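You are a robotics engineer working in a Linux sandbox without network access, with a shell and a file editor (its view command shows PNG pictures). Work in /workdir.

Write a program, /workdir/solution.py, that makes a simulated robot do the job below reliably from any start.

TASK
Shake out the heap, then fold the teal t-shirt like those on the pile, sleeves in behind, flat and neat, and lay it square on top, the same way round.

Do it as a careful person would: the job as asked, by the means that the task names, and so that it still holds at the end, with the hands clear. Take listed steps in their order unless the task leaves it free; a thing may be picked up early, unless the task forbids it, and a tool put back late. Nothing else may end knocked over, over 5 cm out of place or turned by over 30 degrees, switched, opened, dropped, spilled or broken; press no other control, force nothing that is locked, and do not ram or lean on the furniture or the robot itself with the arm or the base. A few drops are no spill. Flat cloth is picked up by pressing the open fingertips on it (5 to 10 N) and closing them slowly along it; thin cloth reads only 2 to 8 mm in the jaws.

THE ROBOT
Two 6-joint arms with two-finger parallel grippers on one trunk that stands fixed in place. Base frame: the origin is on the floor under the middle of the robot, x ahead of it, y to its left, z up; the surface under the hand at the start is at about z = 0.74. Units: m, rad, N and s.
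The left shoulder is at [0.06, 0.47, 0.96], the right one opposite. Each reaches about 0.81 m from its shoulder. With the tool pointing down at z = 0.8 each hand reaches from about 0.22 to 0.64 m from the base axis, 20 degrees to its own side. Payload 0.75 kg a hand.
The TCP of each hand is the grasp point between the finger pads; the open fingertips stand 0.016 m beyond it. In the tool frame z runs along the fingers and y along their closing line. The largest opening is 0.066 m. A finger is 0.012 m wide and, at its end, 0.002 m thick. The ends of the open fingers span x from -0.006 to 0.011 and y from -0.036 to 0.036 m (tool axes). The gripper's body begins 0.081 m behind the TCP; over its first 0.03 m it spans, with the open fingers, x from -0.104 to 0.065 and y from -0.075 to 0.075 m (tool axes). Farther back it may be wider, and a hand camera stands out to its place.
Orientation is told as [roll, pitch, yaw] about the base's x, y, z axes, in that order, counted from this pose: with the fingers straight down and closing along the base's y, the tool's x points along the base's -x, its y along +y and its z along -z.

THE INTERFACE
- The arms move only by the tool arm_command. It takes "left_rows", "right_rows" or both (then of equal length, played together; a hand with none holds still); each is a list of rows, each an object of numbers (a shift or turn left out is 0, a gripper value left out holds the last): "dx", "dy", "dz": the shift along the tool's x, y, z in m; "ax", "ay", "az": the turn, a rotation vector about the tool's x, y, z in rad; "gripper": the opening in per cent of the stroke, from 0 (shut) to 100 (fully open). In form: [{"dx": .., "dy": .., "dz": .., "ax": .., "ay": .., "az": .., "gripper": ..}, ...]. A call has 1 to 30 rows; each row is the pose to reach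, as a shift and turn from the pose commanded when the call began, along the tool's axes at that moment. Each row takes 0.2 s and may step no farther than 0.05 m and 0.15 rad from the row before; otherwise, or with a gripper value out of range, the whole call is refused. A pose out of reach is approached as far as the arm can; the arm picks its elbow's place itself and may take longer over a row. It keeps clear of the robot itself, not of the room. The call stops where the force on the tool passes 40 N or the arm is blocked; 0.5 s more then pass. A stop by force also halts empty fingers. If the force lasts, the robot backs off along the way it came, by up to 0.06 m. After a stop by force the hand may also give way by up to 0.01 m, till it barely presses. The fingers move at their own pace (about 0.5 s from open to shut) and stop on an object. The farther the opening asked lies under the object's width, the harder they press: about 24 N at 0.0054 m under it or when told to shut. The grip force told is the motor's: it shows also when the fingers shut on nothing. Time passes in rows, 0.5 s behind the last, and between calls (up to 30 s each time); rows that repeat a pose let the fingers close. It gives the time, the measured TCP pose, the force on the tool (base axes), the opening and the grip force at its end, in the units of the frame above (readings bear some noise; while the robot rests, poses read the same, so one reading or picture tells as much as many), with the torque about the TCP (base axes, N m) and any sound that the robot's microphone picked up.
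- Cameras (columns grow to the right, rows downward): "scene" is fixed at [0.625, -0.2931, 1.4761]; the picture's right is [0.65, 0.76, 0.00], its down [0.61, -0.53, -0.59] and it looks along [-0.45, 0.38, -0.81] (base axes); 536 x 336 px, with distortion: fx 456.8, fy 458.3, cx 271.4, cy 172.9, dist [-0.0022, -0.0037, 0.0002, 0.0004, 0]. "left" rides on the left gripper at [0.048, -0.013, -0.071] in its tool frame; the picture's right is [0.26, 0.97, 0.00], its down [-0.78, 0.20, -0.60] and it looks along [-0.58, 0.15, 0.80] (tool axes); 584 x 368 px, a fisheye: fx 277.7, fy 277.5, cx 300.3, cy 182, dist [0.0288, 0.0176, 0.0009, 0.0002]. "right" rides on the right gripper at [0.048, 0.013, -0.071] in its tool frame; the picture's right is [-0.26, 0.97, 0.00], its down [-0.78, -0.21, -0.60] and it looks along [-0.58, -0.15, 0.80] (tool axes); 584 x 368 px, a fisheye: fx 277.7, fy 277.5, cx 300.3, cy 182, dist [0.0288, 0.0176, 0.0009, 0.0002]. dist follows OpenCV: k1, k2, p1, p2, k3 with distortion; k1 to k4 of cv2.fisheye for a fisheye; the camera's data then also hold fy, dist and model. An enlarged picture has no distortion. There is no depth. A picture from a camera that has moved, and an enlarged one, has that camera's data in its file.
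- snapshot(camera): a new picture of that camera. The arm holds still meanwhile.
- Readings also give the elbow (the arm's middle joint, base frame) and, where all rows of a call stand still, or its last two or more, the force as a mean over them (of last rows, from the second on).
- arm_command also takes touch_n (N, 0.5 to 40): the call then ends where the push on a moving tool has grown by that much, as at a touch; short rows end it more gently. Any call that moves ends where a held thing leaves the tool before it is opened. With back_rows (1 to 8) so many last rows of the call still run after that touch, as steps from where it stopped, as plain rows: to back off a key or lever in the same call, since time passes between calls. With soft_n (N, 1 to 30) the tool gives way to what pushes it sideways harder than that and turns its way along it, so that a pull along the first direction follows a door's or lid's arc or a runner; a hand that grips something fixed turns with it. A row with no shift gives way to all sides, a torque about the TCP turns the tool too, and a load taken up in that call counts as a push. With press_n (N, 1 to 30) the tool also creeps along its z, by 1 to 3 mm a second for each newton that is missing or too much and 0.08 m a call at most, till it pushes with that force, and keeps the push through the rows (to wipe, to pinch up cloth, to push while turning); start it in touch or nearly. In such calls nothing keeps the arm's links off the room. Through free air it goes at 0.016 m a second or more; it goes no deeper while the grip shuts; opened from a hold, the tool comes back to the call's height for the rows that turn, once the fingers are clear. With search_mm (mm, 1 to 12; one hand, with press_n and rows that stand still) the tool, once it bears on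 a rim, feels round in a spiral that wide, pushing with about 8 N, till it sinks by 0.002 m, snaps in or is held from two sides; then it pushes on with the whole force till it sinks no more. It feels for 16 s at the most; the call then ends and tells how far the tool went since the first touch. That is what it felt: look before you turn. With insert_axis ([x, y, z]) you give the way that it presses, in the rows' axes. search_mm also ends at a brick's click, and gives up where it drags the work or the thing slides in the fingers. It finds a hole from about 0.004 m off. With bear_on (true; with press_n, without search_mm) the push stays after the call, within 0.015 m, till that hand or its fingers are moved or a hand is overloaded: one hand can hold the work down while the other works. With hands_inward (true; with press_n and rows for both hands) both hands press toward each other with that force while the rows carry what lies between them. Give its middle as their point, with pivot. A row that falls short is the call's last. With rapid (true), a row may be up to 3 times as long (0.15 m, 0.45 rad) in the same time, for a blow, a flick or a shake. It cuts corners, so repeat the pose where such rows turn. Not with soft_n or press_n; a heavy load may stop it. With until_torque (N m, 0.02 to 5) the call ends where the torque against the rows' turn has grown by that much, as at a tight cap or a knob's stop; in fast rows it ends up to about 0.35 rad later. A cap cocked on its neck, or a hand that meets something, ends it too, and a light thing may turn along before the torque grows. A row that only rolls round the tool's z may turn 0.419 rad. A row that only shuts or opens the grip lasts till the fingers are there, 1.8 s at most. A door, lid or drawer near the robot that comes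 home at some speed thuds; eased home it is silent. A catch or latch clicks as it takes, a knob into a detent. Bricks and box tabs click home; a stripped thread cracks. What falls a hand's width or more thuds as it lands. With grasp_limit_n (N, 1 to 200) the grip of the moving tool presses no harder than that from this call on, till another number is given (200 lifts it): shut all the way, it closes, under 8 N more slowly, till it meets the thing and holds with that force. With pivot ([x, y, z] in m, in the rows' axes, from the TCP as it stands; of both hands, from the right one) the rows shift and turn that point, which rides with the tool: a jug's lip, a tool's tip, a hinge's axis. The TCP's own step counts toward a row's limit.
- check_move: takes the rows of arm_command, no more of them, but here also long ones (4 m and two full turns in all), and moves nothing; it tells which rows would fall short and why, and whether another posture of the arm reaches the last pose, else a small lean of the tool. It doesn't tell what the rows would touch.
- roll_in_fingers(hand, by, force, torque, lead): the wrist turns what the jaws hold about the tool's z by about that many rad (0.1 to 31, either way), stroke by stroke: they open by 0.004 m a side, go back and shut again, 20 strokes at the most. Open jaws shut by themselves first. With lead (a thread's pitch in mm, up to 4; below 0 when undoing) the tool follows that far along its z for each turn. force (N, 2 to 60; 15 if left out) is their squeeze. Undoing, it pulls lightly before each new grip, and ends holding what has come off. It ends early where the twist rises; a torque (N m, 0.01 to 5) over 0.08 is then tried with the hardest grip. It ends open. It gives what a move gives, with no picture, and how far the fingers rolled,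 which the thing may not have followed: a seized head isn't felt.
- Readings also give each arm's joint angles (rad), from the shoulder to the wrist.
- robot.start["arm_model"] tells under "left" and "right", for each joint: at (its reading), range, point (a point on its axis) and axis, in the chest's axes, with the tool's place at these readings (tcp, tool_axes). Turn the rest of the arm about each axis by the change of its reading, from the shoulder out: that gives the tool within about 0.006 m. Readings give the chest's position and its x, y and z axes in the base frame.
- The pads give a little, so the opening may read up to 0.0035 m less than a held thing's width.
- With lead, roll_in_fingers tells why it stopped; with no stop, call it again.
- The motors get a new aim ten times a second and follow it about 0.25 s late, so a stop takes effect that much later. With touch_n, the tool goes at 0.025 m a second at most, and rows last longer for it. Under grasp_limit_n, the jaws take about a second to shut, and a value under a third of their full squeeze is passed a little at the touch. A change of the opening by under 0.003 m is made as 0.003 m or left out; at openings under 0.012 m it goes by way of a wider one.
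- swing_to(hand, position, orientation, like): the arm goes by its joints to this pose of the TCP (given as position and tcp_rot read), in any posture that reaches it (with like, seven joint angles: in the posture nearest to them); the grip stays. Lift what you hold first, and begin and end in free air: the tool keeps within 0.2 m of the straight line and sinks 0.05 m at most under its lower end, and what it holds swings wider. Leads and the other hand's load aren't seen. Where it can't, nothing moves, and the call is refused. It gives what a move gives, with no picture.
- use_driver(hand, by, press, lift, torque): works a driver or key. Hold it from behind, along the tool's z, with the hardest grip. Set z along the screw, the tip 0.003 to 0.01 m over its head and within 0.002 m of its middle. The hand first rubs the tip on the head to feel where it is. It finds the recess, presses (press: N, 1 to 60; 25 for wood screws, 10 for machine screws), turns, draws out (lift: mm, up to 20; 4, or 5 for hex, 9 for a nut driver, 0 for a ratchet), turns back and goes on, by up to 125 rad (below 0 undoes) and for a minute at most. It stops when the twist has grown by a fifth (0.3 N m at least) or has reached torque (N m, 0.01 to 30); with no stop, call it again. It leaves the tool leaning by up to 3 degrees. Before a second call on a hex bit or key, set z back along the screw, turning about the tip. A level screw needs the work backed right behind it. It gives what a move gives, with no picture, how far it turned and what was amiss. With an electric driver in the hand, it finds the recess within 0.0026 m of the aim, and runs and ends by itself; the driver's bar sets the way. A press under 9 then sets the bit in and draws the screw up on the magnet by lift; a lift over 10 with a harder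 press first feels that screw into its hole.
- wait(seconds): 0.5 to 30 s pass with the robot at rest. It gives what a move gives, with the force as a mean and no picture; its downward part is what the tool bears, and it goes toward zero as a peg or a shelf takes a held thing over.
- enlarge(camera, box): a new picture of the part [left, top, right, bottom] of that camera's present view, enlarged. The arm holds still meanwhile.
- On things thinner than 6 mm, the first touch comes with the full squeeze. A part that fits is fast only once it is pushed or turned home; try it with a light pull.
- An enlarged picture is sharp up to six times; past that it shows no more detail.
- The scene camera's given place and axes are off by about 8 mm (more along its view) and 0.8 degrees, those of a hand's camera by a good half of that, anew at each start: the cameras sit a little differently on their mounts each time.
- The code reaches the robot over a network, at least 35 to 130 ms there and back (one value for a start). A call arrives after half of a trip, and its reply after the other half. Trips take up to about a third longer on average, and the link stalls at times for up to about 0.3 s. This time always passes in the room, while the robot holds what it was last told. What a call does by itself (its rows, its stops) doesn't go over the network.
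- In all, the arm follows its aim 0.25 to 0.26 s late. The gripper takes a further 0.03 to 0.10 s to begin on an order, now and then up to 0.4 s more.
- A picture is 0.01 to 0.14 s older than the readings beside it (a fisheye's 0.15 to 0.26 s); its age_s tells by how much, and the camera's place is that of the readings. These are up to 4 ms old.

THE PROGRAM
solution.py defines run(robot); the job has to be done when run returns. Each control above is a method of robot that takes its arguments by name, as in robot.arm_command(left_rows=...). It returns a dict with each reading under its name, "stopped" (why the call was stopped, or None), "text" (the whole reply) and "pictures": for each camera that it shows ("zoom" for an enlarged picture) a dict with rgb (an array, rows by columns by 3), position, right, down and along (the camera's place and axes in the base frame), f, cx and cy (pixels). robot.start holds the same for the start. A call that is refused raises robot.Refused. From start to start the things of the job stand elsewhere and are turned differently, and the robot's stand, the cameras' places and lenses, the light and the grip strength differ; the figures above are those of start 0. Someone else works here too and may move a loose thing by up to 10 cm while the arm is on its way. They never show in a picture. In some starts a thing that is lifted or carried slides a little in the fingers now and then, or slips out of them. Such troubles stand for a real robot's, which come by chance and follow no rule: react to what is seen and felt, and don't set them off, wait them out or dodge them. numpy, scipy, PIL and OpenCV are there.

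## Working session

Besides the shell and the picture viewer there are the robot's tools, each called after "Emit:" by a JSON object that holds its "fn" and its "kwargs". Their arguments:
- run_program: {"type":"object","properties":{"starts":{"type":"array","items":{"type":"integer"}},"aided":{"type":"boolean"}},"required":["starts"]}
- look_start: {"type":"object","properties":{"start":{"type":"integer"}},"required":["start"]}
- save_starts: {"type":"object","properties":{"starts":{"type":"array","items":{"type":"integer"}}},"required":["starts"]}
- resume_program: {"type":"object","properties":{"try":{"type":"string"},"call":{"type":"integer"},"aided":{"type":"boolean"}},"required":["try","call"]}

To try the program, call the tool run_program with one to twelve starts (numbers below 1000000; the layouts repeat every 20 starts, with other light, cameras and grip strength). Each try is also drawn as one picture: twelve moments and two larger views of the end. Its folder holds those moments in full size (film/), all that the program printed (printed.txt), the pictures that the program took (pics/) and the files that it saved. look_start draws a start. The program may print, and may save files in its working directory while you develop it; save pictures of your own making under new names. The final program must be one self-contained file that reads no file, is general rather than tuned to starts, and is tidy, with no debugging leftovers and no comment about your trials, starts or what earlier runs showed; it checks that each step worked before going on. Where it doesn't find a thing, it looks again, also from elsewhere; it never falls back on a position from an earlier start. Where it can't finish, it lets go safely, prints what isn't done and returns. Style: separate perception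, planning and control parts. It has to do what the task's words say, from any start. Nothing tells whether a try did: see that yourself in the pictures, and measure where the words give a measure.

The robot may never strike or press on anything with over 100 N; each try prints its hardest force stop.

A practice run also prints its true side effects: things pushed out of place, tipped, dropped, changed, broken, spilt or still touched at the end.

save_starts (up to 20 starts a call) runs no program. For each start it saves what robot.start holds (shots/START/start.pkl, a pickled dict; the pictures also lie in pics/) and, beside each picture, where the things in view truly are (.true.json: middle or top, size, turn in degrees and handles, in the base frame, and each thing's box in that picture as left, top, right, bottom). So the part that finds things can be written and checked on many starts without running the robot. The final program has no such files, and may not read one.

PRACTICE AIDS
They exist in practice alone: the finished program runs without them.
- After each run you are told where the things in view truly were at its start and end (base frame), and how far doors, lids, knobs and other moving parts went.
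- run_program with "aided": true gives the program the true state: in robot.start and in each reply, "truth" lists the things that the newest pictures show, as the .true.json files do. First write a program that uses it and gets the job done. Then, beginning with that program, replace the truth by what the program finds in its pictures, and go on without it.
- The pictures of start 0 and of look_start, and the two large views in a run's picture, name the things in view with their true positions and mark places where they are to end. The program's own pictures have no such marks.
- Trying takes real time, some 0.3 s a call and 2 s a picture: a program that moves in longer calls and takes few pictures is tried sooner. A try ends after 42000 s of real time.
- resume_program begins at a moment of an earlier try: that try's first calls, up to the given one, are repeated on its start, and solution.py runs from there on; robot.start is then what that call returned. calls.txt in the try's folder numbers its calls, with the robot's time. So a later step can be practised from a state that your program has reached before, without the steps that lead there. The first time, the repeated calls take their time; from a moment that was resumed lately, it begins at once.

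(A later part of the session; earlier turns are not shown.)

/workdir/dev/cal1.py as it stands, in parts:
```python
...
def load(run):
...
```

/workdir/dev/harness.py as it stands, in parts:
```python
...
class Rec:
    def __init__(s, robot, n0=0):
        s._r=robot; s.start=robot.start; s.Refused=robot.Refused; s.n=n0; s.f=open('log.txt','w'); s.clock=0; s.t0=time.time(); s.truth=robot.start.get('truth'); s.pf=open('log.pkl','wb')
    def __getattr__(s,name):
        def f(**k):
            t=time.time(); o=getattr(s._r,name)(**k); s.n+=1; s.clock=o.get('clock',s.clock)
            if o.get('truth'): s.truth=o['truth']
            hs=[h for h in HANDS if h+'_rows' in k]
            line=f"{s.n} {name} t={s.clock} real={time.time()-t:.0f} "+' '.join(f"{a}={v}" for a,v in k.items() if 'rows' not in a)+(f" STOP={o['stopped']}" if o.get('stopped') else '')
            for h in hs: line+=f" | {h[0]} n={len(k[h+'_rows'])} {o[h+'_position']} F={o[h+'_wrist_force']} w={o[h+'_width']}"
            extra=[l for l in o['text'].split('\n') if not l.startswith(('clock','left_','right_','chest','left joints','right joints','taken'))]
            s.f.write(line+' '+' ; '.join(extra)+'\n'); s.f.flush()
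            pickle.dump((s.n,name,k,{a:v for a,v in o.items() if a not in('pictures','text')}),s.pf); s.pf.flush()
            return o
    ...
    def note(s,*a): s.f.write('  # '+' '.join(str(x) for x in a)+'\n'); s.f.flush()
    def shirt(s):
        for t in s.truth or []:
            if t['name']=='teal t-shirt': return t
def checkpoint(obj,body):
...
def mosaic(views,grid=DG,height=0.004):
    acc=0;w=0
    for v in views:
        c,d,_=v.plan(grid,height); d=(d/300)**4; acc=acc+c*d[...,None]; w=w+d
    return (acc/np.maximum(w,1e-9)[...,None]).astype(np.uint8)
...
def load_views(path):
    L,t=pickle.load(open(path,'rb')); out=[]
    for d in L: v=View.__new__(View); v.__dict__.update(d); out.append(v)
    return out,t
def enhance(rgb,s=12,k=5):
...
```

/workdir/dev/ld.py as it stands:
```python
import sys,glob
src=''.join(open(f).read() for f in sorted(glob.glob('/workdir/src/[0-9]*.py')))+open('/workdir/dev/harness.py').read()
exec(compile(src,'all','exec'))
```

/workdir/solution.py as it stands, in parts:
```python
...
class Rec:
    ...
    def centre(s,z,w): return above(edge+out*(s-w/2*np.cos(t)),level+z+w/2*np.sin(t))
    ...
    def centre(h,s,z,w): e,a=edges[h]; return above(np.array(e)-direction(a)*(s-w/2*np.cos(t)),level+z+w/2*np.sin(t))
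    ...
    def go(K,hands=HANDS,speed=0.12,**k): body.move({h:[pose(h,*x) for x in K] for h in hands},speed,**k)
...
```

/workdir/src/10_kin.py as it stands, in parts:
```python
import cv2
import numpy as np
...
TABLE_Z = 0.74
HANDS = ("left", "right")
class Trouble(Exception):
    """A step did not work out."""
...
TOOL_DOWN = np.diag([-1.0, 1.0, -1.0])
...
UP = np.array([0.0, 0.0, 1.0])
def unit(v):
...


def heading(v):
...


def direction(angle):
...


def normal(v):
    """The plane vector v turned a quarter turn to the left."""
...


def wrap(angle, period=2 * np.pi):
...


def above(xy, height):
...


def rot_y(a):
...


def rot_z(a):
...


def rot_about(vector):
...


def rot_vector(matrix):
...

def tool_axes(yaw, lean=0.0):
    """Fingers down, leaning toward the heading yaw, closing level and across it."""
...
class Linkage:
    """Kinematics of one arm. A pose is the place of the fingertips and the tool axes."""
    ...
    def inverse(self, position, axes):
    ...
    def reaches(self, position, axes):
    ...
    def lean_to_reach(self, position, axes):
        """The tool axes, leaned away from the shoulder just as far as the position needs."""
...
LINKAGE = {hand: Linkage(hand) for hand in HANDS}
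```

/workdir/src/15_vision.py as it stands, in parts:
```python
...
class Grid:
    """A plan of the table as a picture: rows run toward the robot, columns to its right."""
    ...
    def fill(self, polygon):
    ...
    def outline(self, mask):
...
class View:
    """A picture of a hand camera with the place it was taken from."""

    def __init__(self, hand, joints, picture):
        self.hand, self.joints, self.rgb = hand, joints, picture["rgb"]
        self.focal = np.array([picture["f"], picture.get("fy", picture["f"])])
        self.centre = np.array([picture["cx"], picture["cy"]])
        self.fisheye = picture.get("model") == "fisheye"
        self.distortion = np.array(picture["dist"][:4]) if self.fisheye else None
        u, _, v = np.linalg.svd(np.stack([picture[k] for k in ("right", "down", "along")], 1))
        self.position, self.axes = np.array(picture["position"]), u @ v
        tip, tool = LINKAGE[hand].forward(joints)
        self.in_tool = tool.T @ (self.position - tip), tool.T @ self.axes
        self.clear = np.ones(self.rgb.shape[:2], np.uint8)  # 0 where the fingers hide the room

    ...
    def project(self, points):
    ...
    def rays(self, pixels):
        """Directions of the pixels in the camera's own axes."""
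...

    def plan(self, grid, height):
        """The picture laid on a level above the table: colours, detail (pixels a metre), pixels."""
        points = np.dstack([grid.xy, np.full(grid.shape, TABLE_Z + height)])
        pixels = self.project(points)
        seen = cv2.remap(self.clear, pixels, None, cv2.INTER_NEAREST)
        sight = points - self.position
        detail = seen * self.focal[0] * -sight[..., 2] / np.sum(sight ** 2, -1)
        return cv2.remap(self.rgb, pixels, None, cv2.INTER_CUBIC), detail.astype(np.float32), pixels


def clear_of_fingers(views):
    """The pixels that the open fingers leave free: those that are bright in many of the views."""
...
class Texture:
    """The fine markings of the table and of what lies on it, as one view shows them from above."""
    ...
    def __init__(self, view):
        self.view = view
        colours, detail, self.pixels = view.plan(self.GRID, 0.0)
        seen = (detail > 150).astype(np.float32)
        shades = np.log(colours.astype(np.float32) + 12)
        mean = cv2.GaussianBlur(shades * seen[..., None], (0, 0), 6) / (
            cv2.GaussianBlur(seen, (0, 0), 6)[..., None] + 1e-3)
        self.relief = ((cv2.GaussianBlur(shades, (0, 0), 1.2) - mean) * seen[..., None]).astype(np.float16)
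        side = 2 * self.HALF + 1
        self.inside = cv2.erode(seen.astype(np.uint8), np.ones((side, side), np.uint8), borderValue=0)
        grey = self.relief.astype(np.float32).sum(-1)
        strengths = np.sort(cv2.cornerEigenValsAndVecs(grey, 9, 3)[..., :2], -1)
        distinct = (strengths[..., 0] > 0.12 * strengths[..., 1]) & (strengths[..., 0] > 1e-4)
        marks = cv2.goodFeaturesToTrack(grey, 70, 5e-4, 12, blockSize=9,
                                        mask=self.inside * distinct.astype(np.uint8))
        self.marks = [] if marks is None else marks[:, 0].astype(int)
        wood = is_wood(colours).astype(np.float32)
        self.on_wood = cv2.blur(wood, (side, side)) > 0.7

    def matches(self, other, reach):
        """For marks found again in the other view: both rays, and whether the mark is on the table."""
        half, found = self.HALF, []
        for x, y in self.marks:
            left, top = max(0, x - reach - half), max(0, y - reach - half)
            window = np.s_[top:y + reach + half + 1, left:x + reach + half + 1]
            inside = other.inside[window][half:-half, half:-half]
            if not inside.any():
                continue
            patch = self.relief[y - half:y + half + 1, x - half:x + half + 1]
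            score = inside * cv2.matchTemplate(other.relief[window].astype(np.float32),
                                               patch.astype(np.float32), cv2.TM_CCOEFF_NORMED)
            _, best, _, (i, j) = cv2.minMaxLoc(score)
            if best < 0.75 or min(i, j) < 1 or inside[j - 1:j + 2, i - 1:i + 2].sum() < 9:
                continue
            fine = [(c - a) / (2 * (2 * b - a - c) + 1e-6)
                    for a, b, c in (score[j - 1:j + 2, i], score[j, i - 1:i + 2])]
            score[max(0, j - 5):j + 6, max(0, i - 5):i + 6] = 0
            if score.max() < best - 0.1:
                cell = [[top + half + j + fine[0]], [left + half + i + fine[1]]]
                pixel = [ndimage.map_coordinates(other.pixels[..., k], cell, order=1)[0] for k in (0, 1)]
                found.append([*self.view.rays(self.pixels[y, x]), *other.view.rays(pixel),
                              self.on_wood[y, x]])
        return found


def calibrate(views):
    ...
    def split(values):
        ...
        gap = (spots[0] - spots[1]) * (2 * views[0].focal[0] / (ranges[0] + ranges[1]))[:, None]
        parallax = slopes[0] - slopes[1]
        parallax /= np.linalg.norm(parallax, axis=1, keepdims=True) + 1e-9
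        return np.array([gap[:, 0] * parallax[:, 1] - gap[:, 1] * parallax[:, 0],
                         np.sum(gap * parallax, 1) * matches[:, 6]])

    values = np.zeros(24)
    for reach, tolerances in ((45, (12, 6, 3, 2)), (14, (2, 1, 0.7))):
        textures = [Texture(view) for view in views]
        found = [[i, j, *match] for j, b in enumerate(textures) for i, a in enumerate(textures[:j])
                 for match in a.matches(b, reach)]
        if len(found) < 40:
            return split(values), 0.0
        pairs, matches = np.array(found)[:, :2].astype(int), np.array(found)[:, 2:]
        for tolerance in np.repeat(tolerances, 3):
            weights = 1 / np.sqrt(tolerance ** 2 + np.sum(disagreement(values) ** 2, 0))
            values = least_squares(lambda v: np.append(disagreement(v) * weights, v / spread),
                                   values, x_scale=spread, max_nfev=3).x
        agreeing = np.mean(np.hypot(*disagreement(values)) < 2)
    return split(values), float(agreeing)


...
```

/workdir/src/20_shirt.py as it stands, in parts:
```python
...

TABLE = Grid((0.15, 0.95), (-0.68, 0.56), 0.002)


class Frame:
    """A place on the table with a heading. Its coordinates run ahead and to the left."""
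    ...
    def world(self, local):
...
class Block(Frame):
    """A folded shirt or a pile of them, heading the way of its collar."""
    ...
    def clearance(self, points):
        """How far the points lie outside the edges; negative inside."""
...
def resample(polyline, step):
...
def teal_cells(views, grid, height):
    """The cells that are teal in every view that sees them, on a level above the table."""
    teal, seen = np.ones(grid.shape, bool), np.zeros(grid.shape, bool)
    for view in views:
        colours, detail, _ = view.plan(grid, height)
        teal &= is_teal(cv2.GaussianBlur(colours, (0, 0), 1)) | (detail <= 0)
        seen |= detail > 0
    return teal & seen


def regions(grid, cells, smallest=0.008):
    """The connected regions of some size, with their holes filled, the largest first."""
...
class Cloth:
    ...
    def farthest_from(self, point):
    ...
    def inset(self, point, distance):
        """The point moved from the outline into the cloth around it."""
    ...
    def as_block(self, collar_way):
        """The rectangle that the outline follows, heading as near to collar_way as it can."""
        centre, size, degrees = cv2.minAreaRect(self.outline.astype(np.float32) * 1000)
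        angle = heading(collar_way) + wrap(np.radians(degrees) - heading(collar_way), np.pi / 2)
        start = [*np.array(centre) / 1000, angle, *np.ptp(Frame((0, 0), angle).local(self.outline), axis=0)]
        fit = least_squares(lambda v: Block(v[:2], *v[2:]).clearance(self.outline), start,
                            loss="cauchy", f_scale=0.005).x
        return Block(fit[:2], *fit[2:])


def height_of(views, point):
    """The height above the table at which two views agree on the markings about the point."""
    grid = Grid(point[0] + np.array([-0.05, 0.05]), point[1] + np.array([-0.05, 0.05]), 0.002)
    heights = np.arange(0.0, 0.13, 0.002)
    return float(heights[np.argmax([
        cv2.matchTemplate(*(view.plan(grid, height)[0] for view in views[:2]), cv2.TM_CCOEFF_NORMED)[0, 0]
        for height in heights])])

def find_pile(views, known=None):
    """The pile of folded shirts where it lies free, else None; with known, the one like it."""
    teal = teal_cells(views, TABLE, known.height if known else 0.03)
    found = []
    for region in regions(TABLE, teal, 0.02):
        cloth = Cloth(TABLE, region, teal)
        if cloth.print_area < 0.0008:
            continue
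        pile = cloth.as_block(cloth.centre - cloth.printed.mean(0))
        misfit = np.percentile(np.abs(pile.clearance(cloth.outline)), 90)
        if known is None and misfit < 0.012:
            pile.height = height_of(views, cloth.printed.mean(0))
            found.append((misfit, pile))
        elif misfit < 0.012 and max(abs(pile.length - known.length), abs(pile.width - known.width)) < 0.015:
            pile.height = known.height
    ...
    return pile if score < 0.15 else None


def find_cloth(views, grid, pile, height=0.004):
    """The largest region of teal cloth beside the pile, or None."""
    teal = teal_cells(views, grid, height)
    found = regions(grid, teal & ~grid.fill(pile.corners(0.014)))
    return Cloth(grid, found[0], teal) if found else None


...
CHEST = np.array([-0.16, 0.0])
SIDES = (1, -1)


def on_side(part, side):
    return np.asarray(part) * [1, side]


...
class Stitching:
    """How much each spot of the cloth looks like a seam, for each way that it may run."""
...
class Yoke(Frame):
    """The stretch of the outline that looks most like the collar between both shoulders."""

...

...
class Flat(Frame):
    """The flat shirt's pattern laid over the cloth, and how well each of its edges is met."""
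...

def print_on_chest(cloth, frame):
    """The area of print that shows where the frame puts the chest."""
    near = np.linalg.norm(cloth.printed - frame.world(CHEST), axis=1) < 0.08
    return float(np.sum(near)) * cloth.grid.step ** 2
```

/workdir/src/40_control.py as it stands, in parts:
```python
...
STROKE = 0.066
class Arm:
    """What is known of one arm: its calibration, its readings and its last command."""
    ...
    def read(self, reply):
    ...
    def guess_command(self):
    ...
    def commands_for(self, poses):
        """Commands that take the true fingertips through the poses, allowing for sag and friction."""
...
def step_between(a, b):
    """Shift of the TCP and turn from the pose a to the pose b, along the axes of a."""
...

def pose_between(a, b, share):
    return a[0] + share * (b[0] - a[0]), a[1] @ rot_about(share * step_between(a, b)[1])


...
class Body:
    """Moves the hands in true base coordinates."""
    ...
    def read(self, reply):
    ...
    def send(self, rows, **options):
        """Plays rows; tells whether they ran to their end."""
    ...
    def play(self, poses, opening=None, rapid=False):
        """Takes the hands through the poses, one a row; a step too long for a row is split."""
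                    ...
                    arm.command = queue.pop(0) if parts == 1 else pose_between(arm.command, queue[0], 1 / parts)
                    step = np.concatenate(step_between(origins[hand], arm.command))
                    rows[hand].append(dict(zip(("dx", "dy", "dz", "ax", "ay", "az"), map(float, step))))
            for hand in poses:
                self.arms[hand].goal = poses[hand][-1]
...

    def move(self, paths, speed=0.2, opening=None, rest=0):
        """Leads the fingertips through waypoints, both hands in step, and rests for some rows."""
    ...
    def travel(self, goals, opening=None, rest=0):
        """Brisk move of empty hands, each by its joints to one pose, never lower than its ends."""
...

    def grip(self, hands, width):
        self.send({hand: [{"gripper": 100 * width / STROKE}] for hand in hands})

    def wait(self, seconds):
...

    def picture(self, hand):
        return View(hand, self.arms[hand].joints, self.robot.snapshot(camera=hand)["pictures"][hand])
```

View /workdir/m.png

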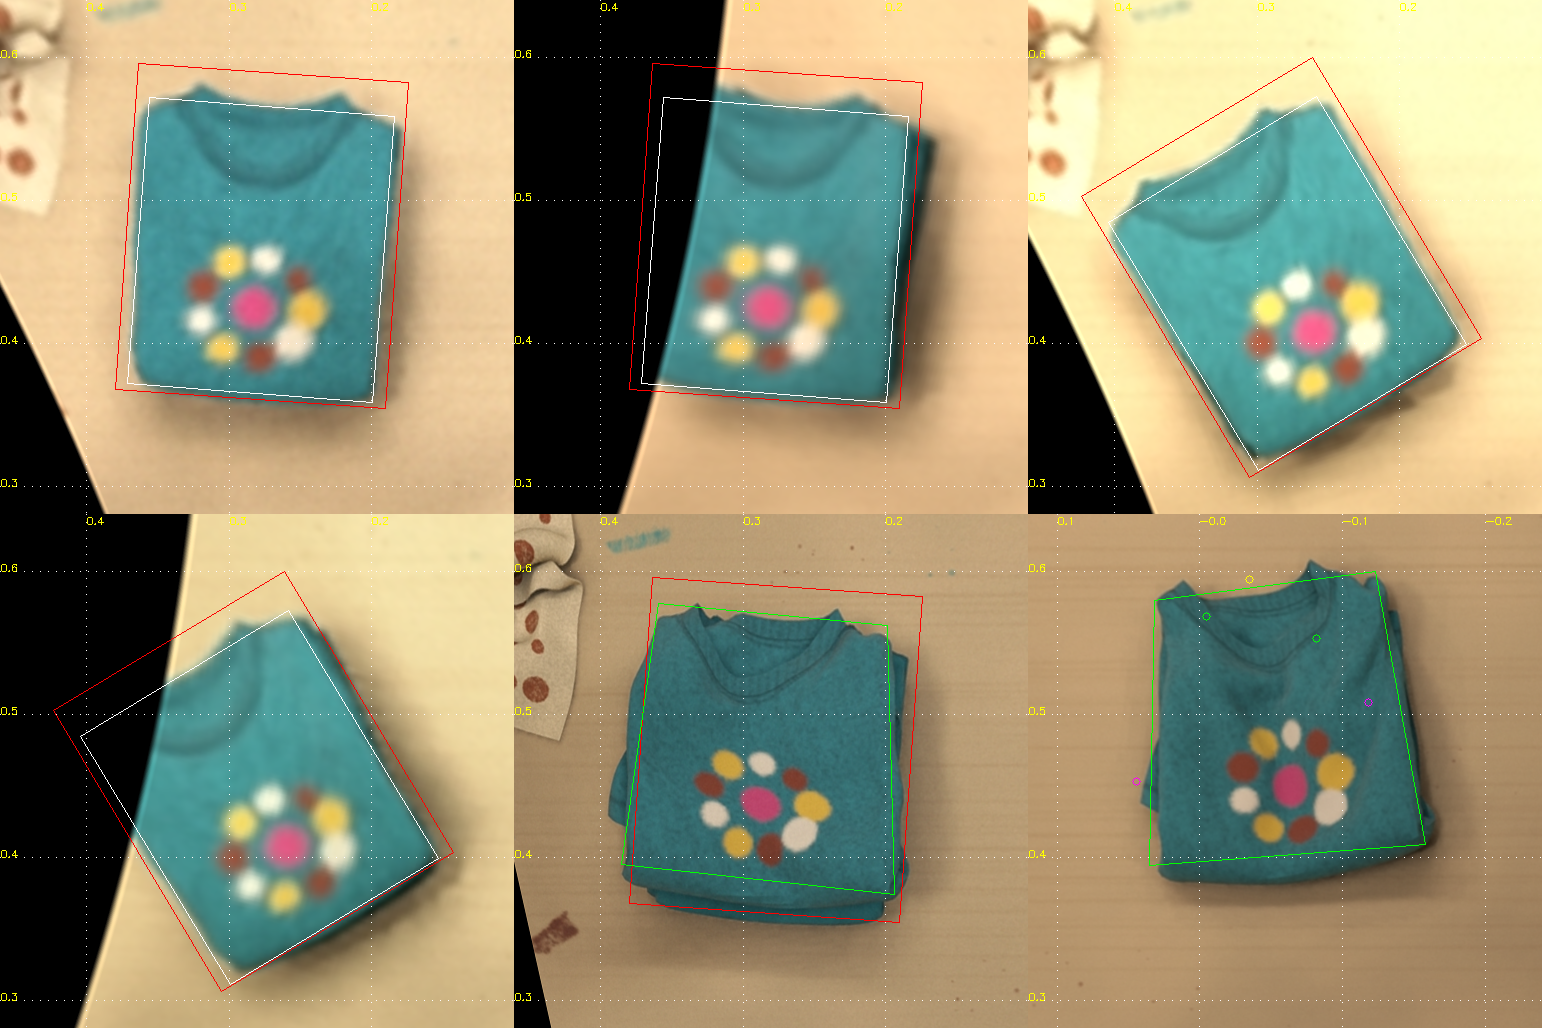

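```bash
cd /workdir; python3 - <<'E'
import re
p='src/15_vision.py'; s=open(p).read()
s=s.replace('''        """The picture laid on a level above the table: colours, detail (pixels a metre), pixels."""''','''        """The picture laid on a level above the table: its colours and detail (pixels a metre)."""''')
s=s.replace("detail.astype(np.float32), pixels\n","detail.astype(np.float32)\n")
s=s.replace("colours, detail, self.pixels = view.plan(self.GRID, 0.0)","colours, detail = view.plan(self.GRID, 0.0)")
s=s.replace('''    def matches(self, other, reach):''','''    def ray(self, cell):
        return self.view.rays(self.view.project(above(self.GRID.points(cell), 0.0)))

    def matches(self, other, reach):''')
s=s.replace('''                cell = [[top + half + j + fine[0]], [left + half + i + fine[1]]]
                pixel = [ndimage.map_coordinates(other.pixels[..., k], cell, order=1)[0] for k in (0, 1)]
                found.append([*self.view.rays(self.pixels[y, x]), *other.view.rays(pixel),
                              self.on_wood[y, x]])
        return found
''','''                cell = [top + half + j + fine[0], left + half + i + fine[1]]
                found.append([*self.ray([y, x]), *other.ray(cell), self.on_wood[y, x]])
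        return found


def common_marks(views, reach):
    """Rows of two view numbers, the rays of one mark in both, and whether it is on the table."""
    textures = [Texture(view) for view in views]
    return np.array([[i, j, *match] for j, b in enumerate(textures) for i, a in enumerate(textures[:j])
                     for match in a.matches(b, reach)])
''')
s=s.replace('''        textures = [Texture(view) for view in views]
        found = [[i, j, *match] for j, b in enumerate(textures) for i, a in enumerate(textures[:j])
                 for match in a.matches(b, reach)]
''','''        found = common_marks(views, reach)
''')
s=s.replace("np.array(found)[:, :2].astype(int), np.array(found)[:, 2:]","found[:, :2].astype(int), found[:, 2:]")
s=s.replace('''    def __init__(self, hand, joints, picture):
        self.hand, self.joints, self.rgb = hand, joints, picture["rgb"]''','''    def __init__(self, hand, joints, picture):
        self.hand, self.joints, self.rgb = hand, joints, np.array(picture["rgb"], np.uint8)''')
s=s.replace('''    def plan(self, grid, height):''','''    def box_around(self, points):
        """The part of the picture that shows the points: left, top, right, bottom."""
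        pixels, size = self.project(points), self.rgb.shape[1::-1]
        return [int(v) for corner in (pixels.min(0), pixels.max(0)) for v in np.clip(corner, 0, size)]

    def share_clear(self, other):
        """Takes over what the fingers hide from another picture taken at the same place."""
        pixels = np.dstack(np.meshgrid(*map(np.arange, self.rgb.shape[1::-1])))
        there = other.project(self.position + self.rays(pixels) @ self.axes.T)
        self.clear = cv2.remap(other.clear, there, None, cv2.INTER_NEAREST)
        self.clear[[0, 1, -2, -1]] = self.clear[:, [0, 1, -2, -1]] = 0

    def plan(self, grid, height):''')
open(p,'w').write(s)

p='src/20_shirt.py'; s=open(p).read()
s=s.replace("colours, detail, _ = view.plan","colours, detail = view.plan")
s=s.replace('''        start = [*np.array(centre) / 1000, angle, *np.ptp(Frame((0, 0), angle).local(self.outline), axis=0)]
        fit = least_squares(lambda v: Block(v[:2], *v[2:]).clearance(self.outline), start,
                            loss="cauchy", f_scale=0.005).x
        return Block(fit[:2], *fit[2:])
''','''        start = [*np.array(centre) / 1000, angle, *np.ptp(Frame((0, 0), angle).local(self.outline), axis=0)]
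        fit = least_squares(lambda v: Block(v[:2], *v[2:]).clearance(self.outline), start,
                            loss="cauchy", f_scale=0.005).x
        peaks = Frame(fit[:2], fit[2]).local(self.outline)[:, 0].max() - fit[3] / 2
        return Block(fit[:2] + direction(fit[2]) * peaks / 2, fit[2], fit[3] + peaks, fit[4])

    def edges(self, frame, start, end):
        """How far to the left of the frame's axis its two edges lie between two places along it."""
        ahead, left = frame.local(self.grid.xy[self.region]).T
        slices = [left[np.abs(ahead - place) < 0.003] for place in np.linspace(start, end, 5)]
        slices = [part for part in slices if len(part)] or [np.zeros(1)]
        return {side: side * float(np.median([np.max(side * part) for part in slices])) for side in SIDES}
''')
s=s.replace("cv2.minAreaRect(self.outline.astype(np.float32) * 1000)","cv2.minAreaRect(self.outline.astype(np.float32) * 1000)").replace("centre, size, degrees =","centre, _, degrees =")
s=s.replace('''        misfit = np.percentile(np.abs(pile.clearance(cloth.outline)), 90)
        if known is None and misfit < 0.012:''','''        misfit = np.percentile(np.abs(pile.clearance(cloth.outline)), 70)
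        if known is None and misfit < 0.01:''').replace("elif misfit < 0.012 and max(","elif misfit < 0.01 and max(")
s=s.replace('''def find_cloth(views, grid, pile, height=0.004):
    """The largest region of teal cloth beside the pile, or None."""
    teal = teal_cells(views, grid, height)
    found = regions(grid, teal & ~grid.fill(pile.corners(0.014)))''','''def find_cloth(views, grid, height, pile=None):
    """The largest region of teal cloth, beside the pile if that is given, or None."""
    teal = teal_cells(views, grid, height)
    found = regions(grid, teal & ~grid.fill(pile.corners(0.015)) if pile else teal)''')
s=s.replace("SIDES = (1, -1)\n\n\ndef on_side","\n\ndef on_side").replace("TABLE = Grid((0.15, 0.95), (-0.68, 0.56), 0.002)\n","TABLE = Grid((0.15, 0.95), (-0.68, 0.56), 0.002)\nSIDES = (1, -1)  # left and right of a heading\n")
s=s.replace('''def print_on_chest(cloth, frame):
    """The area of print that shows where the frame puts the chest."""
    near = np.linalg.norm(cloth.printed - frame.world(CHEST), axis=1) < 0.08
    return float(np.sum(near)) * cloth.grid.step ** 2
''','''class Shirt:
    """What one look tells of the unfolded shirt."""

    def __init__(self, views, cloth):
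        stitching = Stitching(views, cloth)
        self.cloth, self.yoke, self.flat = cloth, Yoke(cloth, stitching), Flat(cloth, stitching)
        self.lies_flat = cloth.area > 0.105 and self.flat.met["sides"] > 0.7 and self.flat.seams > 0.3
        self.shows_hem = self.lies_flat and self.flat.met["hem"] > 0.6 and self.flat.hem_width > 0.245
        self.shows_yoke = cloth.area > 0.055 and self.yoke.score > 1.75
        self.frame = self.flat if self.lies_flat else self.yoke
        on_chest = np.sum(np.linalg.norm(cloth.printed - self.frame.world(CHEST), axis=1) < 0.07)
        self.face_up = on_chest * cloth.grid.step ** 2 > 0.0012 or (
            not self.lies_flat and self.yoke.front_collar > self.yoke.back_collar)

    def is_smooth(self):
        """Whether it lies face down with all its edges in place."""
        return (self.shows_hem and not self.face_up and min(self.flat.met.values()) > 0.85
                and self.yoke.terms["neck"] > 0.4 and np.linalg.norm(self.yoke.origin - self.flat.origin) < 0.02)
''')
open(p,'w').write(s)

p='src/40_control.py'; s=open(p).read()
s=s.replace('''    def picture(self, hand):
        return View(hand, self.arms[hand].joints, self.robot.snapshot(camera=hand)["pictures"][hand])
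''','''    def picture(self, hand, box=None):
        arm = self.arms[hand]
        if box:
            view = View(hand, arm.joints, self.robot.enlarge(camera=hand, box=box)["pictures"]["zoom"])
        else:
            view = View(hand, arm.joints, self.robot.snapshot(camera=hand)["pictures"][hand])
        view.place(arm.offsets, arm.mount)
        return view
''')
s=s.replace('''                    step = np.concatenate(step_between(origins[hand], arm.command))
                    rows[hand].append(dict(zip(("dx", "dy", "dz", "ax", "ay", "az"), map(float, step))))
''','''                    rows[hand].append(row_between(origins[hand], arm.command))
''')
s=s.replace('''def pose_between(''','''def row_between(a, b):
    return dict(zip(("dx", "dy", "dz", "ax", "ay", "az"), map(float, np.concatenate(step_between(a, b)))))


def pose_between(''')
s=s.replace('''    def grip(self, hands, width):
        self.send({hand: [{"gripper": 100 * width / STROKE}] for hand in hands})
''','''    def grip(self, hands, width, **options):
        self.send({hand: [{"gripper": 100 * width / STROKE}] for hand in hands}, **options)

    def play_gripping(self, poses, widths):
        """Takes the hands through a few close poses, one a row, each with its own opening."""
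        rows = {}
        for hand, path in poses.items():
            arm = self.arms[hand]
            commands = arm.commands_for(path)
            rows[hand] = [dict(row_between(arm.command, command), gripper=100 * width / STROKE)
                          for command, width in zip(commands, widths)]
            arm.command, arm.goal = commands[-1], path[-1]
        self.send(rows)
''')
open(p,'w').write(s)
s=open('dev/harness.py').read().replace("c,d,_=v.plan","c,d=v.plan"); open('dev/harness.py','w').write(s)
E
cat > src/30_plan.py <<'E'


# ======================================================================================
# Planning
# ======================================================================================

TABLE_EDGE = 0.235  # no hand works nearer to the robot than this
HANGS = {"ends": 0.28, "shoulders": 0.375, "hem": 0.415}  # how far the shirt hangs from each hold
OUTER = {"left": 1, "right": -1}  # each hand's own side, as the robot faces


def distance_from_shoulder(hand, point):
    return float(np.linalg.norm(np.asarray(point)[:2] - LINKAGE[hand].shoulder[:2]))


def outward(hand, point):
    return heading(np.asarray(point)[:2] - LINKAGE[hand].shoulder[:2])


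def pinch_pose(hand, point, yaw, height=0.0):
    """(yaw, axes) that reach the point with both fingertips level, as near to yaw as can be, or None."""
    tip, leans = above(point, height), np.arange(0.0, 0.76, 0.05)
    choices = [(abs(turn) + 0.6 * abs(lean), yaw + turn, lean)
               for turn in np.arange(-1.5, 1.51, 0.15) for lean in np.append(leans, -leans[1:14])]
    for _, turned, lean in sorted(choices):
        axes = tool_axes(turned, lean)
        wrist = tip - axes[:, 2] * Linkage.HAND
        if wrist[0] > TABLE_EDGE and LINKAGE[hand].reaches(tip - 0.008 * UP, axes):
            return turned, axes
    return None


def nearest_turn(hand, point, yaw, later=0.0):
    """Of the two yaws that close along one line, that which leaves room to turn by later."""
    middle = outward(hand, point) - later / 2
    return middle + wrap(yaw - middle, np.pi)


def can_pinch(hand, point, pile):
    return point[0] > TABLE_EDGE + 0.008 and distance_from_shoulder(hand, point) < 0.716 and pile.clearance(point) > 0.03


def pinchable_near(hand, point, cloth, pile, within):
    """The spot of cloth nearest to the point that the hand can pinch, or None."""
    spots = cloth.grid.xy[cloth.depth > 0.008][::3]
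    spots = np.vstack([point, spots[np.linalg.norm(spots - point, axis=1) < within]])
    return next((spot for spot in spots[np.argsort(np.linalg.norm(spots - point, axis=1))]
                 if can_pinch(hand, spot, pile)), None)


def free_lane(pile):
    """How far to the left the table is free of the pile."""
    return float(np.clip(pile.corners()[:, 1].min() - 0.035, 0.05, 0.15))


def choose_site(pile):
    """Where to spread the shirt, collar to the robot: in reach, clear of the pile, turned like it."""
    left_edge = resample(np.array([[-0.06, -0.21], [-0.18, -0.22], [-0.2, -0.16], [-0.43, -0.15]]), 0.01)

    def cost(site):
        reach = max(distance_from_shoulder(hand, site.world([-0.385, -0.05 * OUTER[hand]])) for hand in HANDS)
        room = pile.clearance(site.world(left_edge)).min()
        turn = wrap(site.angle - np.pi)
        return (30 * max(0, reach - 0.715) + 10 * max(0, 0.03 - room) + reach
                + 0.2 * abs(turn - 0.4 * pile.angle) + 0.5 * turn ** 2)

    return min((Frame((TABLE_EDGE, y), np.pi + turn) for y in np.arange(-0.2, 0.05, 0.005)
                for turn in np.arange(-0.3, 0.31, 0.02)), key=cost)


def facing(points):
    """The heading of one who holds the two points, the left one in the left hand."""
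    return wrap(heading(points["left"] - points["right"]) - np.pi / 2)


def line_points(centre, angle, span):
    return {hand: np.asarray(centre) + OUTER[hand] * span / 2 * normal(direction(angle)) for hand in HANDS}


class Lay:
    """A two-handed lay: where to take the shirt, and where the line between the hands comes down.

    The hands end facing angle; they come down forward (lead 1) or backward (lead -1), the shirt trailing.
    """

    def __init__(self, hold, points, centre, angle, lead):
        self.hold, self.points, self.centre, self.angle, self.lead = hold, points, np.array(centre), angle, lead
        self.first_angle = facing(points)
        self.span = float(np.linalg.norm(points["left"] - points["right"]))
        turn, ends = angle - self.first_angle, line_points(centre, angle, self.span)
        self.grips = {hand: pinch_pose(hand, point, nearest_turn(
            hand, point, (outward(hand, ends[hand]) + angle) / 2 - turn, turn)) for hand, point in points.items()}

    def poses(self, centre, angle, height):
        return {hand: (above(point, height), tool_axes(self.grips[hand][0] + angle - self.first_angle))
                for hand, point in line_points(centre, angle, self.span).items()}

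    def lift(self):
        """Waypoints from the table to where the shirt hangs free."""
        start = np.mean(list(self.points.values()), 0)
        hang = np.array([0.43, np.clip(self.centre[1], -0.2, -0.06)])
        angle = float(np.clip(self.angle, -0.6, 0.6))
        top = max(HANGS[self.hold], 0.36) + 0.09
        return [self.poses(start + share * (hang - start), self.first_angle + share * (angle - self.first_angle), height)
                for share, height in ((0.05, 0.06), (0.55, 0.62 * top), (1.0, top))]

    def descent(self):
        """Waypoints that set the free end on the table and roll the shirt out from there."""
        way, hang = self.lead * direction(self.angle), HANGS[self.hold]
        run = hang - 0.035
        return [self.poses(self.centre - way * back, self.angle, height) for back, height in (
            (run, hang + 0.035), (run, hang - 0.012), (run - 0.06, hang - 0.085), (0.015, 0.03))]

    def landing(self):
        """Where and how each hand sets its grip down: as low as it can reach there."""
        ends = {}
        for hand, point in line_points(self.centre, self.angle, self.span).items():
            yaw = self.grips[hand][0] + self.angle - self.first_angle
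            ends[hand] = next(((above(point, height - 0.003), pose[1]) for height in (0.0, 0.01, 0.02, 0.035)
                               if (pose := pinch_pose(hand, point, yaw, height))), (above(point, 0.04), tool_axes(yaw)))
        return ends


def share_out(places, left_side, cloth, pile):
    """Gives each hand one of two places (left and right of the shirt's heading), or None if it can't be."""
    points = {hand: pinchable_near(hand, places[SIDES.index(left_side * OUTER[hand])], cloth, pile, 0.025)
              for hand in HANDS}
    if any(point is None for point in points.values()) or abs(facing(points)) > 1.9:
        return None
    return points


def plan_lay(shirt, pile):
    """The lay that brings a part-open shirt nearer to lying face down at the site, or None."""
    site, cloth = choose_site(pile), shirt.cloth
    angle = wrap(site.angle - np.pi)
    proper = 1 if shirt.face_up else -1  # the side that the left hand holds to lay it out as wanted
    if shirt.shows_hem and (points := share_out(shirt.flat.hem, proper, cloth, pile)) and abs(facing(points)) < 1.2:
        return Lay("hem", points, site.world([-0.412, 0]), angle, 1)
    if not (shirt.lies_flat or shirt.shows_yoke):
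        return None
    shoulders = (shirt.yoke if shirt.shows_yoke else shirt.flat).shoulders
    forward, backward = (site.world([-0.4, 0]), angle, 1), (site.world([-0.05, 0]), angle, -1)
    if points := share_out(shoulders, proper, cloth, pile):
        return Lay("shoulders", points, *(forward if shirt.face_up else backward))
    if points := share_out(shoulders, -proper, cloth, pile):
        if facing(points) < -1.1:
            return Lay("shoulders", points, *(backward if shirt.face_up else forward))
        return Lay("shoulders", points, (0.4, min(free_lane(pile) - 0.05, 0.04)), 1.5, 1)  # to change hands there
    return None


def plan_diagonal(cloth, head, pile):
    """The lay by both ends of a shirt that was drawn out long from its head, or None if it is too short."""
    tail = cloth.farthest_from(head)
    head = cloth.farthest_from(tail)
    points = {hand: pinchable_near(hand, cloth.inset(end, 0.02), cloth, pile, 0.025)
              for hand, end in zip(HANDS, (tail, head))}
    if np.linalg.norm(tail - head) < 0.38 or any(point is None for point in points.values()):
        return None
    return Lay("ends", points, (0.54, free_lane(pile) - 0.24), 0.0, 1)


def plan_hang(cloth, head, pile):
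    """Where the right hand takes the shirt: the tip farthest from the last grip or from the middle."""
    order = np.argsort(-np.linalg.norm(cloth.outline - (cloth.centre if head is None else head), axis=1))
    for tip in cloth.outline[order[::4]]:
        if can_pinch("right", tip, pile) and can_pinch("right", point := cloth.inset(tip, 0.02), pile):
            return point
    return None


class Roll:
    """A fold that one hand makes by rolling an edge over, low above the cloth."""

    def __init__(self, hand, start, end, yaw, top, last, comb):
        self.hand, self.start, self.end, self.top, self.last, self.comb = hand, start, end, top, last, comb
        first = pinch_pose(hand, start, nearest_turn(hand, start, yaw))
        final = first and pinch_pose(hand, end, first[0], last + 0.01)
        self.possible = final is not None
        self.axes = (first[1], final[1]) if self.possible else None

    def over(self):
        way, length = unit(self.end - self.start), np.linalg.norm(self.end - self.start)
        turn = rot_vector(self.axes[0].T @ self.axes[1])
        keys = [(0.007, 0.02), (min(0.03, 0.25 * length), 0.9 * self.top), (min(0.065, 0.5 * length), self.top),
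                (length - min(0.04, 0.25 * length), 0.75 * self.top), (length - 0.005, self.last)]
        return [(above(self.start + way * run, height), self.axes[0] @ rot_about(turn * run / length))
                for run, height in keys]

    def off(self):
        way = unit(self.end - self.start)
        return [(above(self.end + way * run, height), self.axes[1]) for run, height in (
            (0.003, self.last - 0.002), (self.comb, self.last - 0.003), (self.comb + 0.005, 0.08))]


def hand_for(side):
    """The hand for a side of the shirt whose collar points to the robot."""
    return "right" if side == 1 else "left"


def plan_sleeve(cloth, frame, side, pile):
    """Rolls the shoulder and sleeve of one side onto the back."""
    local = frame.local(cloth.outline)
    tips = cloth.outline[(local[:, 0] > -0.17) & (local[:, 0] < -0.03)]
    tip = tips[np.argmax(frame.local(tips) @ [0.42, 0.91 * side])]
    start = pinchable_near(hand_for(side), cloth.inset(tip, 0.013), cloth, pile, 0.05)
    if start is None:
        return None
    ahead, left = frame.local(start)
    end = frame.world([ahead, side * (pile.width + 0.034) - left])
    roll = Roll(hand_for(side), start, end, frame.angle, 0.05, 0.02, 0.025)
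    return roll if roll.possible else None


def plan_flank(cloth, frame, side, pile):
    """Rolls the lower flank of one side onto the back, as near to the hem as the hand reaches."""
    for ahead in np.arange(-0.39, -0.3, 0.005):
        left = cloth.edges(frame, ahead - 0.005, ahead + 0.005)[side] - 0.008 * side
        start, end = frame.world([ahead, left]), frame.world([ahead, side * (pile.width + 0.014) - left])
        roll = Roll(hand_for(side), start, end, frame.angle, 0.04, 0.015, 0.006)
        if roll.possible:
            return roll
    return None


class Strip(Frame):
    """The shirt with both sides folded in: its middle line, from the collar, and its widths."""

    PLACES = {"shoulders": (-0.06, -0.11), "middle": (-0.19, -0.25), "hem": (-0.35, -0.4)}

    def __init__(self, cloth, flat):
        self.edges = {name: cloth.edges(flat, *place) for name, place in self.PLACES.items()}
        self.widths = {name: edges[1] - edges[-1] for name, edges in self.edges.items()}
        slope, offset = np.polyfit([np.mean(place) for place in self.PLACES.values()],
                                   [(edges[1] + edges[-1]) / 2 for edges in self.edges.values()], 1)
        ahead = flat.local(cloth.outline)[:, 0]
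        super().__init__(flat.world([ahead.max(), offset]), flat.angle + np.arctan(slope))
        self.length = float(np.ptp(ahead))


class Halving:
    """Both hands lift the shoulders and lay them over on the hem."""

    def __init__(self, strip):
        self.strip = strip
        self.axes = {hand: tool_axes(strip.angle - np.pi - OUTER[hand] * np.pi / 2, 0.5) for hand in HANDS}
        self.half = strip.widths["shoulders"] / 2 - 0.014

    def poses(self, keys, spread=0.005):
        return {hand: [(above(self.strip.world([-back, -OUTER[hand] * (self.half + spread)]), height), self.axes[hand])
                       for back, height in keys] for hand in HANDS}

    def approach(self):
        return self.poses([(0.06, 0.14)], 0.04)

    def grips(self):
        return {hand: (path[0][0][:2], path[0][1]) for hand, path in self.poses([(0.038, 0.0)], 0.0).items()}

    def up(self):
        return self.poses([(0.045, 0.03), (0.045, 0.1), (0.045, 0.2)])

    def over(self):
        return self.poses([(0.13, 0.19), (0.24, 0.12), (0.31, 0.055), (0.335, 0.035)])

    def off(self):
        return self.poses([(0.338, 0.032), (0.36, 0.03), (0.365, 0.09)])

    def away(self):
        return self.poses([(0.27, 0.2)], 0.1)


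def clamp_axes(hand, toward, tilt):
    """Fingers toward a heading, tilted from the vertical, one jaw over the other."""
    return rot_z(toward) @ rot_y(-tilt) @ rot_z(OUTER[hand] * np.pi / 2) @ TOOL_DOWN


class Carry:
    """Both hands clamp the sides of the folded shirt and carry it level onto the pile."""

    OPENING = 0.06

    def __init__(self, cloth, packet, pile):
        self.packet, self.pile = packet, pile
        self.turn = wrap(pile.angle - packet.angle)
        self.toward, self.edges = {"left": -np.pi / 2}, {}
        choices = [(3 * max(0, -0.02 - ahead) + 0.1 * abs(toward - 1.5) + 0.05 * tilt, ahead, toward, tilt)
                   for ahead in (-0.015, -0.03, -0.045, -0.06) for toward in np.arange(0.9, 2.0, 0.15)
                   for tilt in (0.8, 0.9, 1.0)]
        best = None
        for cost, ahead, toward, tilt in sorted(choices):
            self.aim(cloth, ahead, toward, tilt)
            self.share = self.right_reach()
            cost += 8 * (1 - self.share) * np.linalg.norm(pile.origin - packet.origin)
            best = min(best or (np.inf,), (cost, ahead, toward, tilt, self.share))
        self.aim(cloth, *best[1:4])
        self.share = best[4]

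    def aim(self, cloth, ahead, toward, tilt):
        self.toward["right"], self.last_tilt = toward, {"left": 0.85, "right": tilt}
        for hand, place in (("left", -0.3 * ahead - 0.008), ("right", ahead)):
            if (hand, place) not in self.edges:
                self.edges[hand, place] = cloth.edges(self.packet, place - 0.015, place + 0.015)[OUTER[hand]]
            self.edges[hand] = np.array([place, self.edges[hand, place]])
        behind = self.packet.world(self.edges["left"] + [0, 0.125])
        self.first_tilt = {"left": 0.78 if self.pile.clearance(behind) > 0.025 else 0.66, "right": 0.78}

    def jaws(self, hand, inside, height, opening):
        """The pose with the lower fingertip so far inside the edge and so high."""
        toward, tilt = self.toward[hand], self.first_tilt[hand]
        middle = self.edges[hand] + direction(toward) * (inside + opening / 2 * np.cos(tilt))
        return (above(self.packet.world(middle), height + opening / 2 * np.sin(tilt)),
                clamp_axes(hand, self.packet.angle + toward, tilt))

    def pose(self, hand, share, height, tilt=None):
        """The pose of a hand when the shirt has come this share of the way."""
        frame = Frame(self.packet.origin + share * (self.pile.origin - self.packet.origin),
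                      self.packet.angle + share * self.turn)
        held = self.edges[hand] + direction(self.toward[hand]) * 0.008
        return (above(frame.world(held), height),
                clamp_axes(hand, frame.angle + self.toward[hand], tilt or self.last_tilt[hand]))

    def right_reach(self):
        """The share of the way that the right hand can go with its wrist well bent."""
        linkage, reached = LINKAGE["right"], 0.0
        if not linkage.reaches(*self.jaws("right", -0.02, -0.002, self.OPENING)):
            return reached
        for share in np.append(np.arange(0.2, 0.71, 0.1), np.arange(0.74, 1.001, 0.02)):
            poses = [self.pose("right", share, self.pile.height + rise) for rise in (0.02, 0.05)]
            if not all(linkage.reaches(*pose) and linkage.inverse(*pose)[4] > 0.22 for pose in poses):
                break
            reached = share
        return reached

    def together(self):
        top = self.pile.height
        return {hand: [self.pose(hand, 0.0, 0.035, self.first_tilt[hand]), self.pose(hand, 0.06, top + 0.04, 0.85)]
                + [self.pose(hand, share * self.share, top + 0.055) for share in (0.25, 0.6, 0.97)]
                + [self.pose(hand, self.share, top + 0.024)] for hand in HANDS}

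    def alone(self):
        """The left hand draws the shirt the rest of the way."""
        top = self.pile.height
        return [self.pose("left", share, top + rise) for share, rise in (
            (0.8 * self.share + 0.2, 0.05), (1.0, 0.04), (1.0, 0.024))]

    def withdrawal(self, hand, share):
        tip, axes = self.pose(hand, share, self.pile.height + 0.024)
        back = -unit(axes[:, 2] * [1, 1, 0])
        return [(tip + back * run + UP * rise, axes) for run, rise in ((0, 0.004), (0.002, 0.005), (0.04, 0.015), (0.08, 0.07))]
E
cat > src/45_hands.py <<'E'


class Eyes:
    """Takes the pictures and keeps track of the pile."""

    POSTURES = np.array([
        [0.70, 0.40, 0.70, 0.10, 1.95, 0.66], [0.23, -0.34, 1.33, 0.37, 1.85, 1.88],
        [0.72, 0.50, 1.16, -0.44, 1.21, 2.50], [0.48, 0.62, 1.00, 0.69, 1.43, -0.11],
        [0.95, 0.30, 1.50, -0.46, 0.90, -0.78], [0.57, 0.27, 1.32, 0.00, 1.30, -2.31],
        [0.34, -0.09, 1.80, -0.38, 0.92, -2.00], [0.10, 0.00, 1.40, 0.00, 1.60, -0.60]])
    OVERLOOK = {"left": np.array([0.475, 0.007, 0.533, 0.739, 1.661, 2.305]),
                "right": np.array([0.672, -0.041, 0.52, 0.46, 1.763, 2.381])}

    def __init__(self, body):
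        self.body, self.clear, self.pile = body, {}, None

    def calibrate(self):
        """Finds how the arms and their cameras truly stand, from views of the table."""
        body, views = self.body, []
        body.travel({hand: parked(hand) for hand in HANDS})
        for hand in HANDS:
            own = []
            for joints in [self.OVERLOOK[hand], *self.POSTURES]:
                body.travel({hand: LINKAGE[hand].forward(joints)}, rest=3)
                own.append(body.picture(hand))
            body.travel({hand: parked(hand)})
            self.clear[hand] = clear_of_fingers(own)
            for view in own:
                view.clear = self.clear[hand]
            views += own
        errors, agreeing = calibrate(views)
        for hand, arm in body.arms.items():
            arm.offsets, arm.mount = errors[hand]
            arm.goal = arm.pose()
        return agreeing

    def overlook(self, swing=0.0):
        """Both hands rise for a view of the whole table; the pile is found anew if it lies free."""
        self.body.travel({hand: LINKAGE[hand].forward(self.OVERLOOK[hand] + [swing, 0, 0, 0, 0, 0]) for hand in HANDS},
                         {hand: STROKE for hand in HANDS}, rest=2)
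        views = [self.body.picture(hand) for hand in HANDS]
        for view in views:
            view.clear = self.clear[view.hand]
        self.pile = find_pile(views, self.pile) or self.pile
        return views

    def close_up(self, views, outline, height, pile=None):
        """Enlarged views of what lies within the outline, and the cloth that they show."""
        low, high = outline.min(0) - 0.025, outline.max(0) + 0.025
        corners = np.array([above((x, y), height) for x in (low[0], high[0]) for y in (low[1], high[1])])
        enlarged = [self.body.picture(view.hand, view.box_around(corners)) for view in views]
        for close, wide in zip(enlarged, views):
            close.share_clear(wide)
        return enlarged, find_cloth(enlarged, Grid((low[0], high[0]), (low[1], high[1]), 0.001), height, pile)

    def look(self, height=0.004):
        """Close views of the shirt and the cloth in them; looks from elsewhere if it doesn't show."""
        for swing in (0.0, 0.25, -0.25):
            views = self.overlook(swing)
            rough = self.pile and find_cloth(views, TABLE, height, self.pile)
            if rough:
                views, cloth = self.close_up(views, rough.outline, height, self.pile)
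                if cloth:
                    return views, cloth
        raise Trouble("the shirt or the pile is not to be seen")


def parked(hand):
    return np.array([0.3, 0.45 * OUTER[hand], 1.12]), tool_axes(0.0)


class Hands:
    """Handles cloth."""

    SQUEEZE = 25

    def __init__(self, body):
        self.body = body

    def check_held(self, hands):
        if min(self.body.arms[hand].width for hand in hands) < 0.0007:
            raise Trouble("the cloth is not in the fingers")

    def pinch(self, grips, opening=0.038):
        """Presses the open fingertips on the cloth and shuts them slowly."""
        self.body.travel({hand: (above(point, 0.07), axes) for hand, (point, axes) in grips.items()},
                         {hand: opening for hand in grips})
        self.body.move({hand: [(above(point, -0.003), axes)] for hand, (point, axes) in grips.items()})
        self.body.grip(grips, 0.0, grasp_limit_n=self.SQUEEZE)
        self.check_held(grips)

    def set_down(self, poses):
        """Undoes a pinch: the fingertips open along the table and smooth out the pleat."""
        self.body.move({hand: [pose] for hand, pose in poses.items()}, 0.1)
        self.body.play_gripping({hand: [(tip - 0.0011 * UP * (row % 2), axes) for row in range(1, 5)]
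                                 for hand, (tip, axes) in poses.items()}, np.linspace(0.01, 0.04, 4))
        self.body.move({hand: [(tip + 0.08 * UP, axes)] for hand, (tip, axes) in poses.items()})

    def shake(self, hands, stroke, times):
        poses = {}
        for hand in hands:
            tip, axes = self.body.arms[hand].goal
            poses[hand] = [(tip - UP * drop, LINKAGE[hand].lean_to_reach(tip - UP * drop, axes))
                           for drop in [stroke, stroke, 0, 0] * times]
        self.body.play(poses, rapid=True)

    def stretch(self, most):
        """Draws the hands apart till the cloth between them is taut; gives their distance."""
        arms = self.body.arms
        apart = unit((arms["left"].goal[0] - arms["right"].goal[0]) * [1, 1, 0])
        self.body.play({hand: [(arm.goal[0] + 0.008 * OUTER[hand] * apart, arm.goal[1])] * 2
                        for hand, arm in arms.items()})
        self.body.send({hand: [row_between(arm.command, (arm.command[0] + OUTER[hand] * apart * way, arm.command[1]))
                               for way in np.linspace(0, most / 2, 5)[1:]] for hand, arm in arms.items()}, touch_n=4)
        for arm in arms.values():
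            arm.guess_command()
        self.check_held(HANDS)
        return float(np.linalg.norm(arms["left"].tip() - arms["right"].tip()))

    def hang_out(self, point):
        """The right hand lifts the shirt, shakes it and draws it out long; gives where it lets go."""
        def pose(x, y, height):
            return above((x, y), height), tool_axes(outward("right", (x, y)))

        self.pinch({"right": (point, pinch_pose("right", point, outward("right", point))[1])}, 0.045)
        self.body.move({"right": [pose(*(point + [0.42, -0.1]) / 2, 0.3), pose(0.42, -0.1, 0.66)]}, 0.4)
        self.shake(["right"], 0.1, 2)
        self.check_held(["right"])
        self.body.move({"right": [pose(0.42, 0.0, 0.56), pose(0.42, -0.28, 0.23), pose(0.42, -0.5, 0.025)]}, 0.3)
        self.set_down({"right": pose(0.42, -0.505, 0.002)})
        return np.array([0.42, -0.505])

    def lay_out(self, lay):
        """Both hands lift the shirt, stretch and shake it and lay it out."""
        def follow(waypoints, speed, rest=0):
            self.body.move({hand: [poses[hand] for poses in waypoints] for hand in HANDS}, speed, rest=rest)

        self.pinch({hand: (point, lay.grips[hand][1]) for hand, point in lay.points.items()})
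        lay.span = min(lay.span, 0.42 if lay.hold == "ends" else 0.23)
        follow(lay.lift(), 0.35, rest=1)
        lay.span = self.stretch(0.14 if lay.hold == "ends" else 0.08) - 0.005
        self.shake(HANDS, 0.07, 1 if lay.hold == "hem" else 2)
        follow(lay.descent(), 0.3)
        self.check_held(HANDS)
        self.set_down(lay.landing())

    def roll(self, roll):
        hand = roll.hand
        self.pinch({hand: (roll.start, roll.axes[0])}, 0.035)
        self.body.move({hand: roll.over()}, 0.15, rest=1)
        self.check_held([hand])
        self.body.move({hand: roll.off()}, 0.08, {hand: 0.025})
        self.body.travel({hand: (above((0.4, 0.3 * OUTER[hand]), 0.21), tool_axes(0.0))})

    def halve(self, halving):
        self.body.travel({hand: path[0] for hand, path in halving.approach().items()}, {hand: 0.035 for hand in HANDS})
        self.pinch(halving.grips(), 0.035)
        self.body.move(halving.up(), 0.15, rest=1)
        self.body.move(halving.over(), 0.15, rest=1)
        self.check_held(HANDS)
        self.body.move(halving.off(), 0.08, {hand: 0.025 for hand in HANDS})
        self.body.travel({hand: path[0] for hand, path in halving.away().items()})

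    def clamp(self, carry):
        """Slides the lower fingers under the folded shirt's sides and shuts the upper ones on it."""
        wide = carry.OPENING
        self.body.travel({hand: carry.jaws(hand, -0.02, 0.07, wide) for hand in HANDS}, {hand: wide for hand in HANDS})
        self.body.move({hand: [carry.jaws(hand, inside, -0.002, wide) for inside in (-0.02, 0.008)] for hand in HANDS}, 0.1)
        widths = [0.048, 0.036, 0.024, 0.012]
        self.body.play_gripping({hand: [carry.jaws(hand, 0.008, -0.001, width) for width in widths + widths[-1:]]
                                 for hand in HANDS}, widths + [0.0])
        self.check_held(HANDS)

    def carry(self, carry):
        self.body.move(carry.together(), 0.12, rest=1)
        self.check_held(HANDS)
        if carry.share < 0.99:
            self.body.move({"right": carry.withdrawal("right", carry.share)}, 0.08, {"right": 0.04})
            self.body.move({"left": carry.alone()}, 0.12, rest=1)
        hands = ["left"] if carry.share < 0.99 else HANDS
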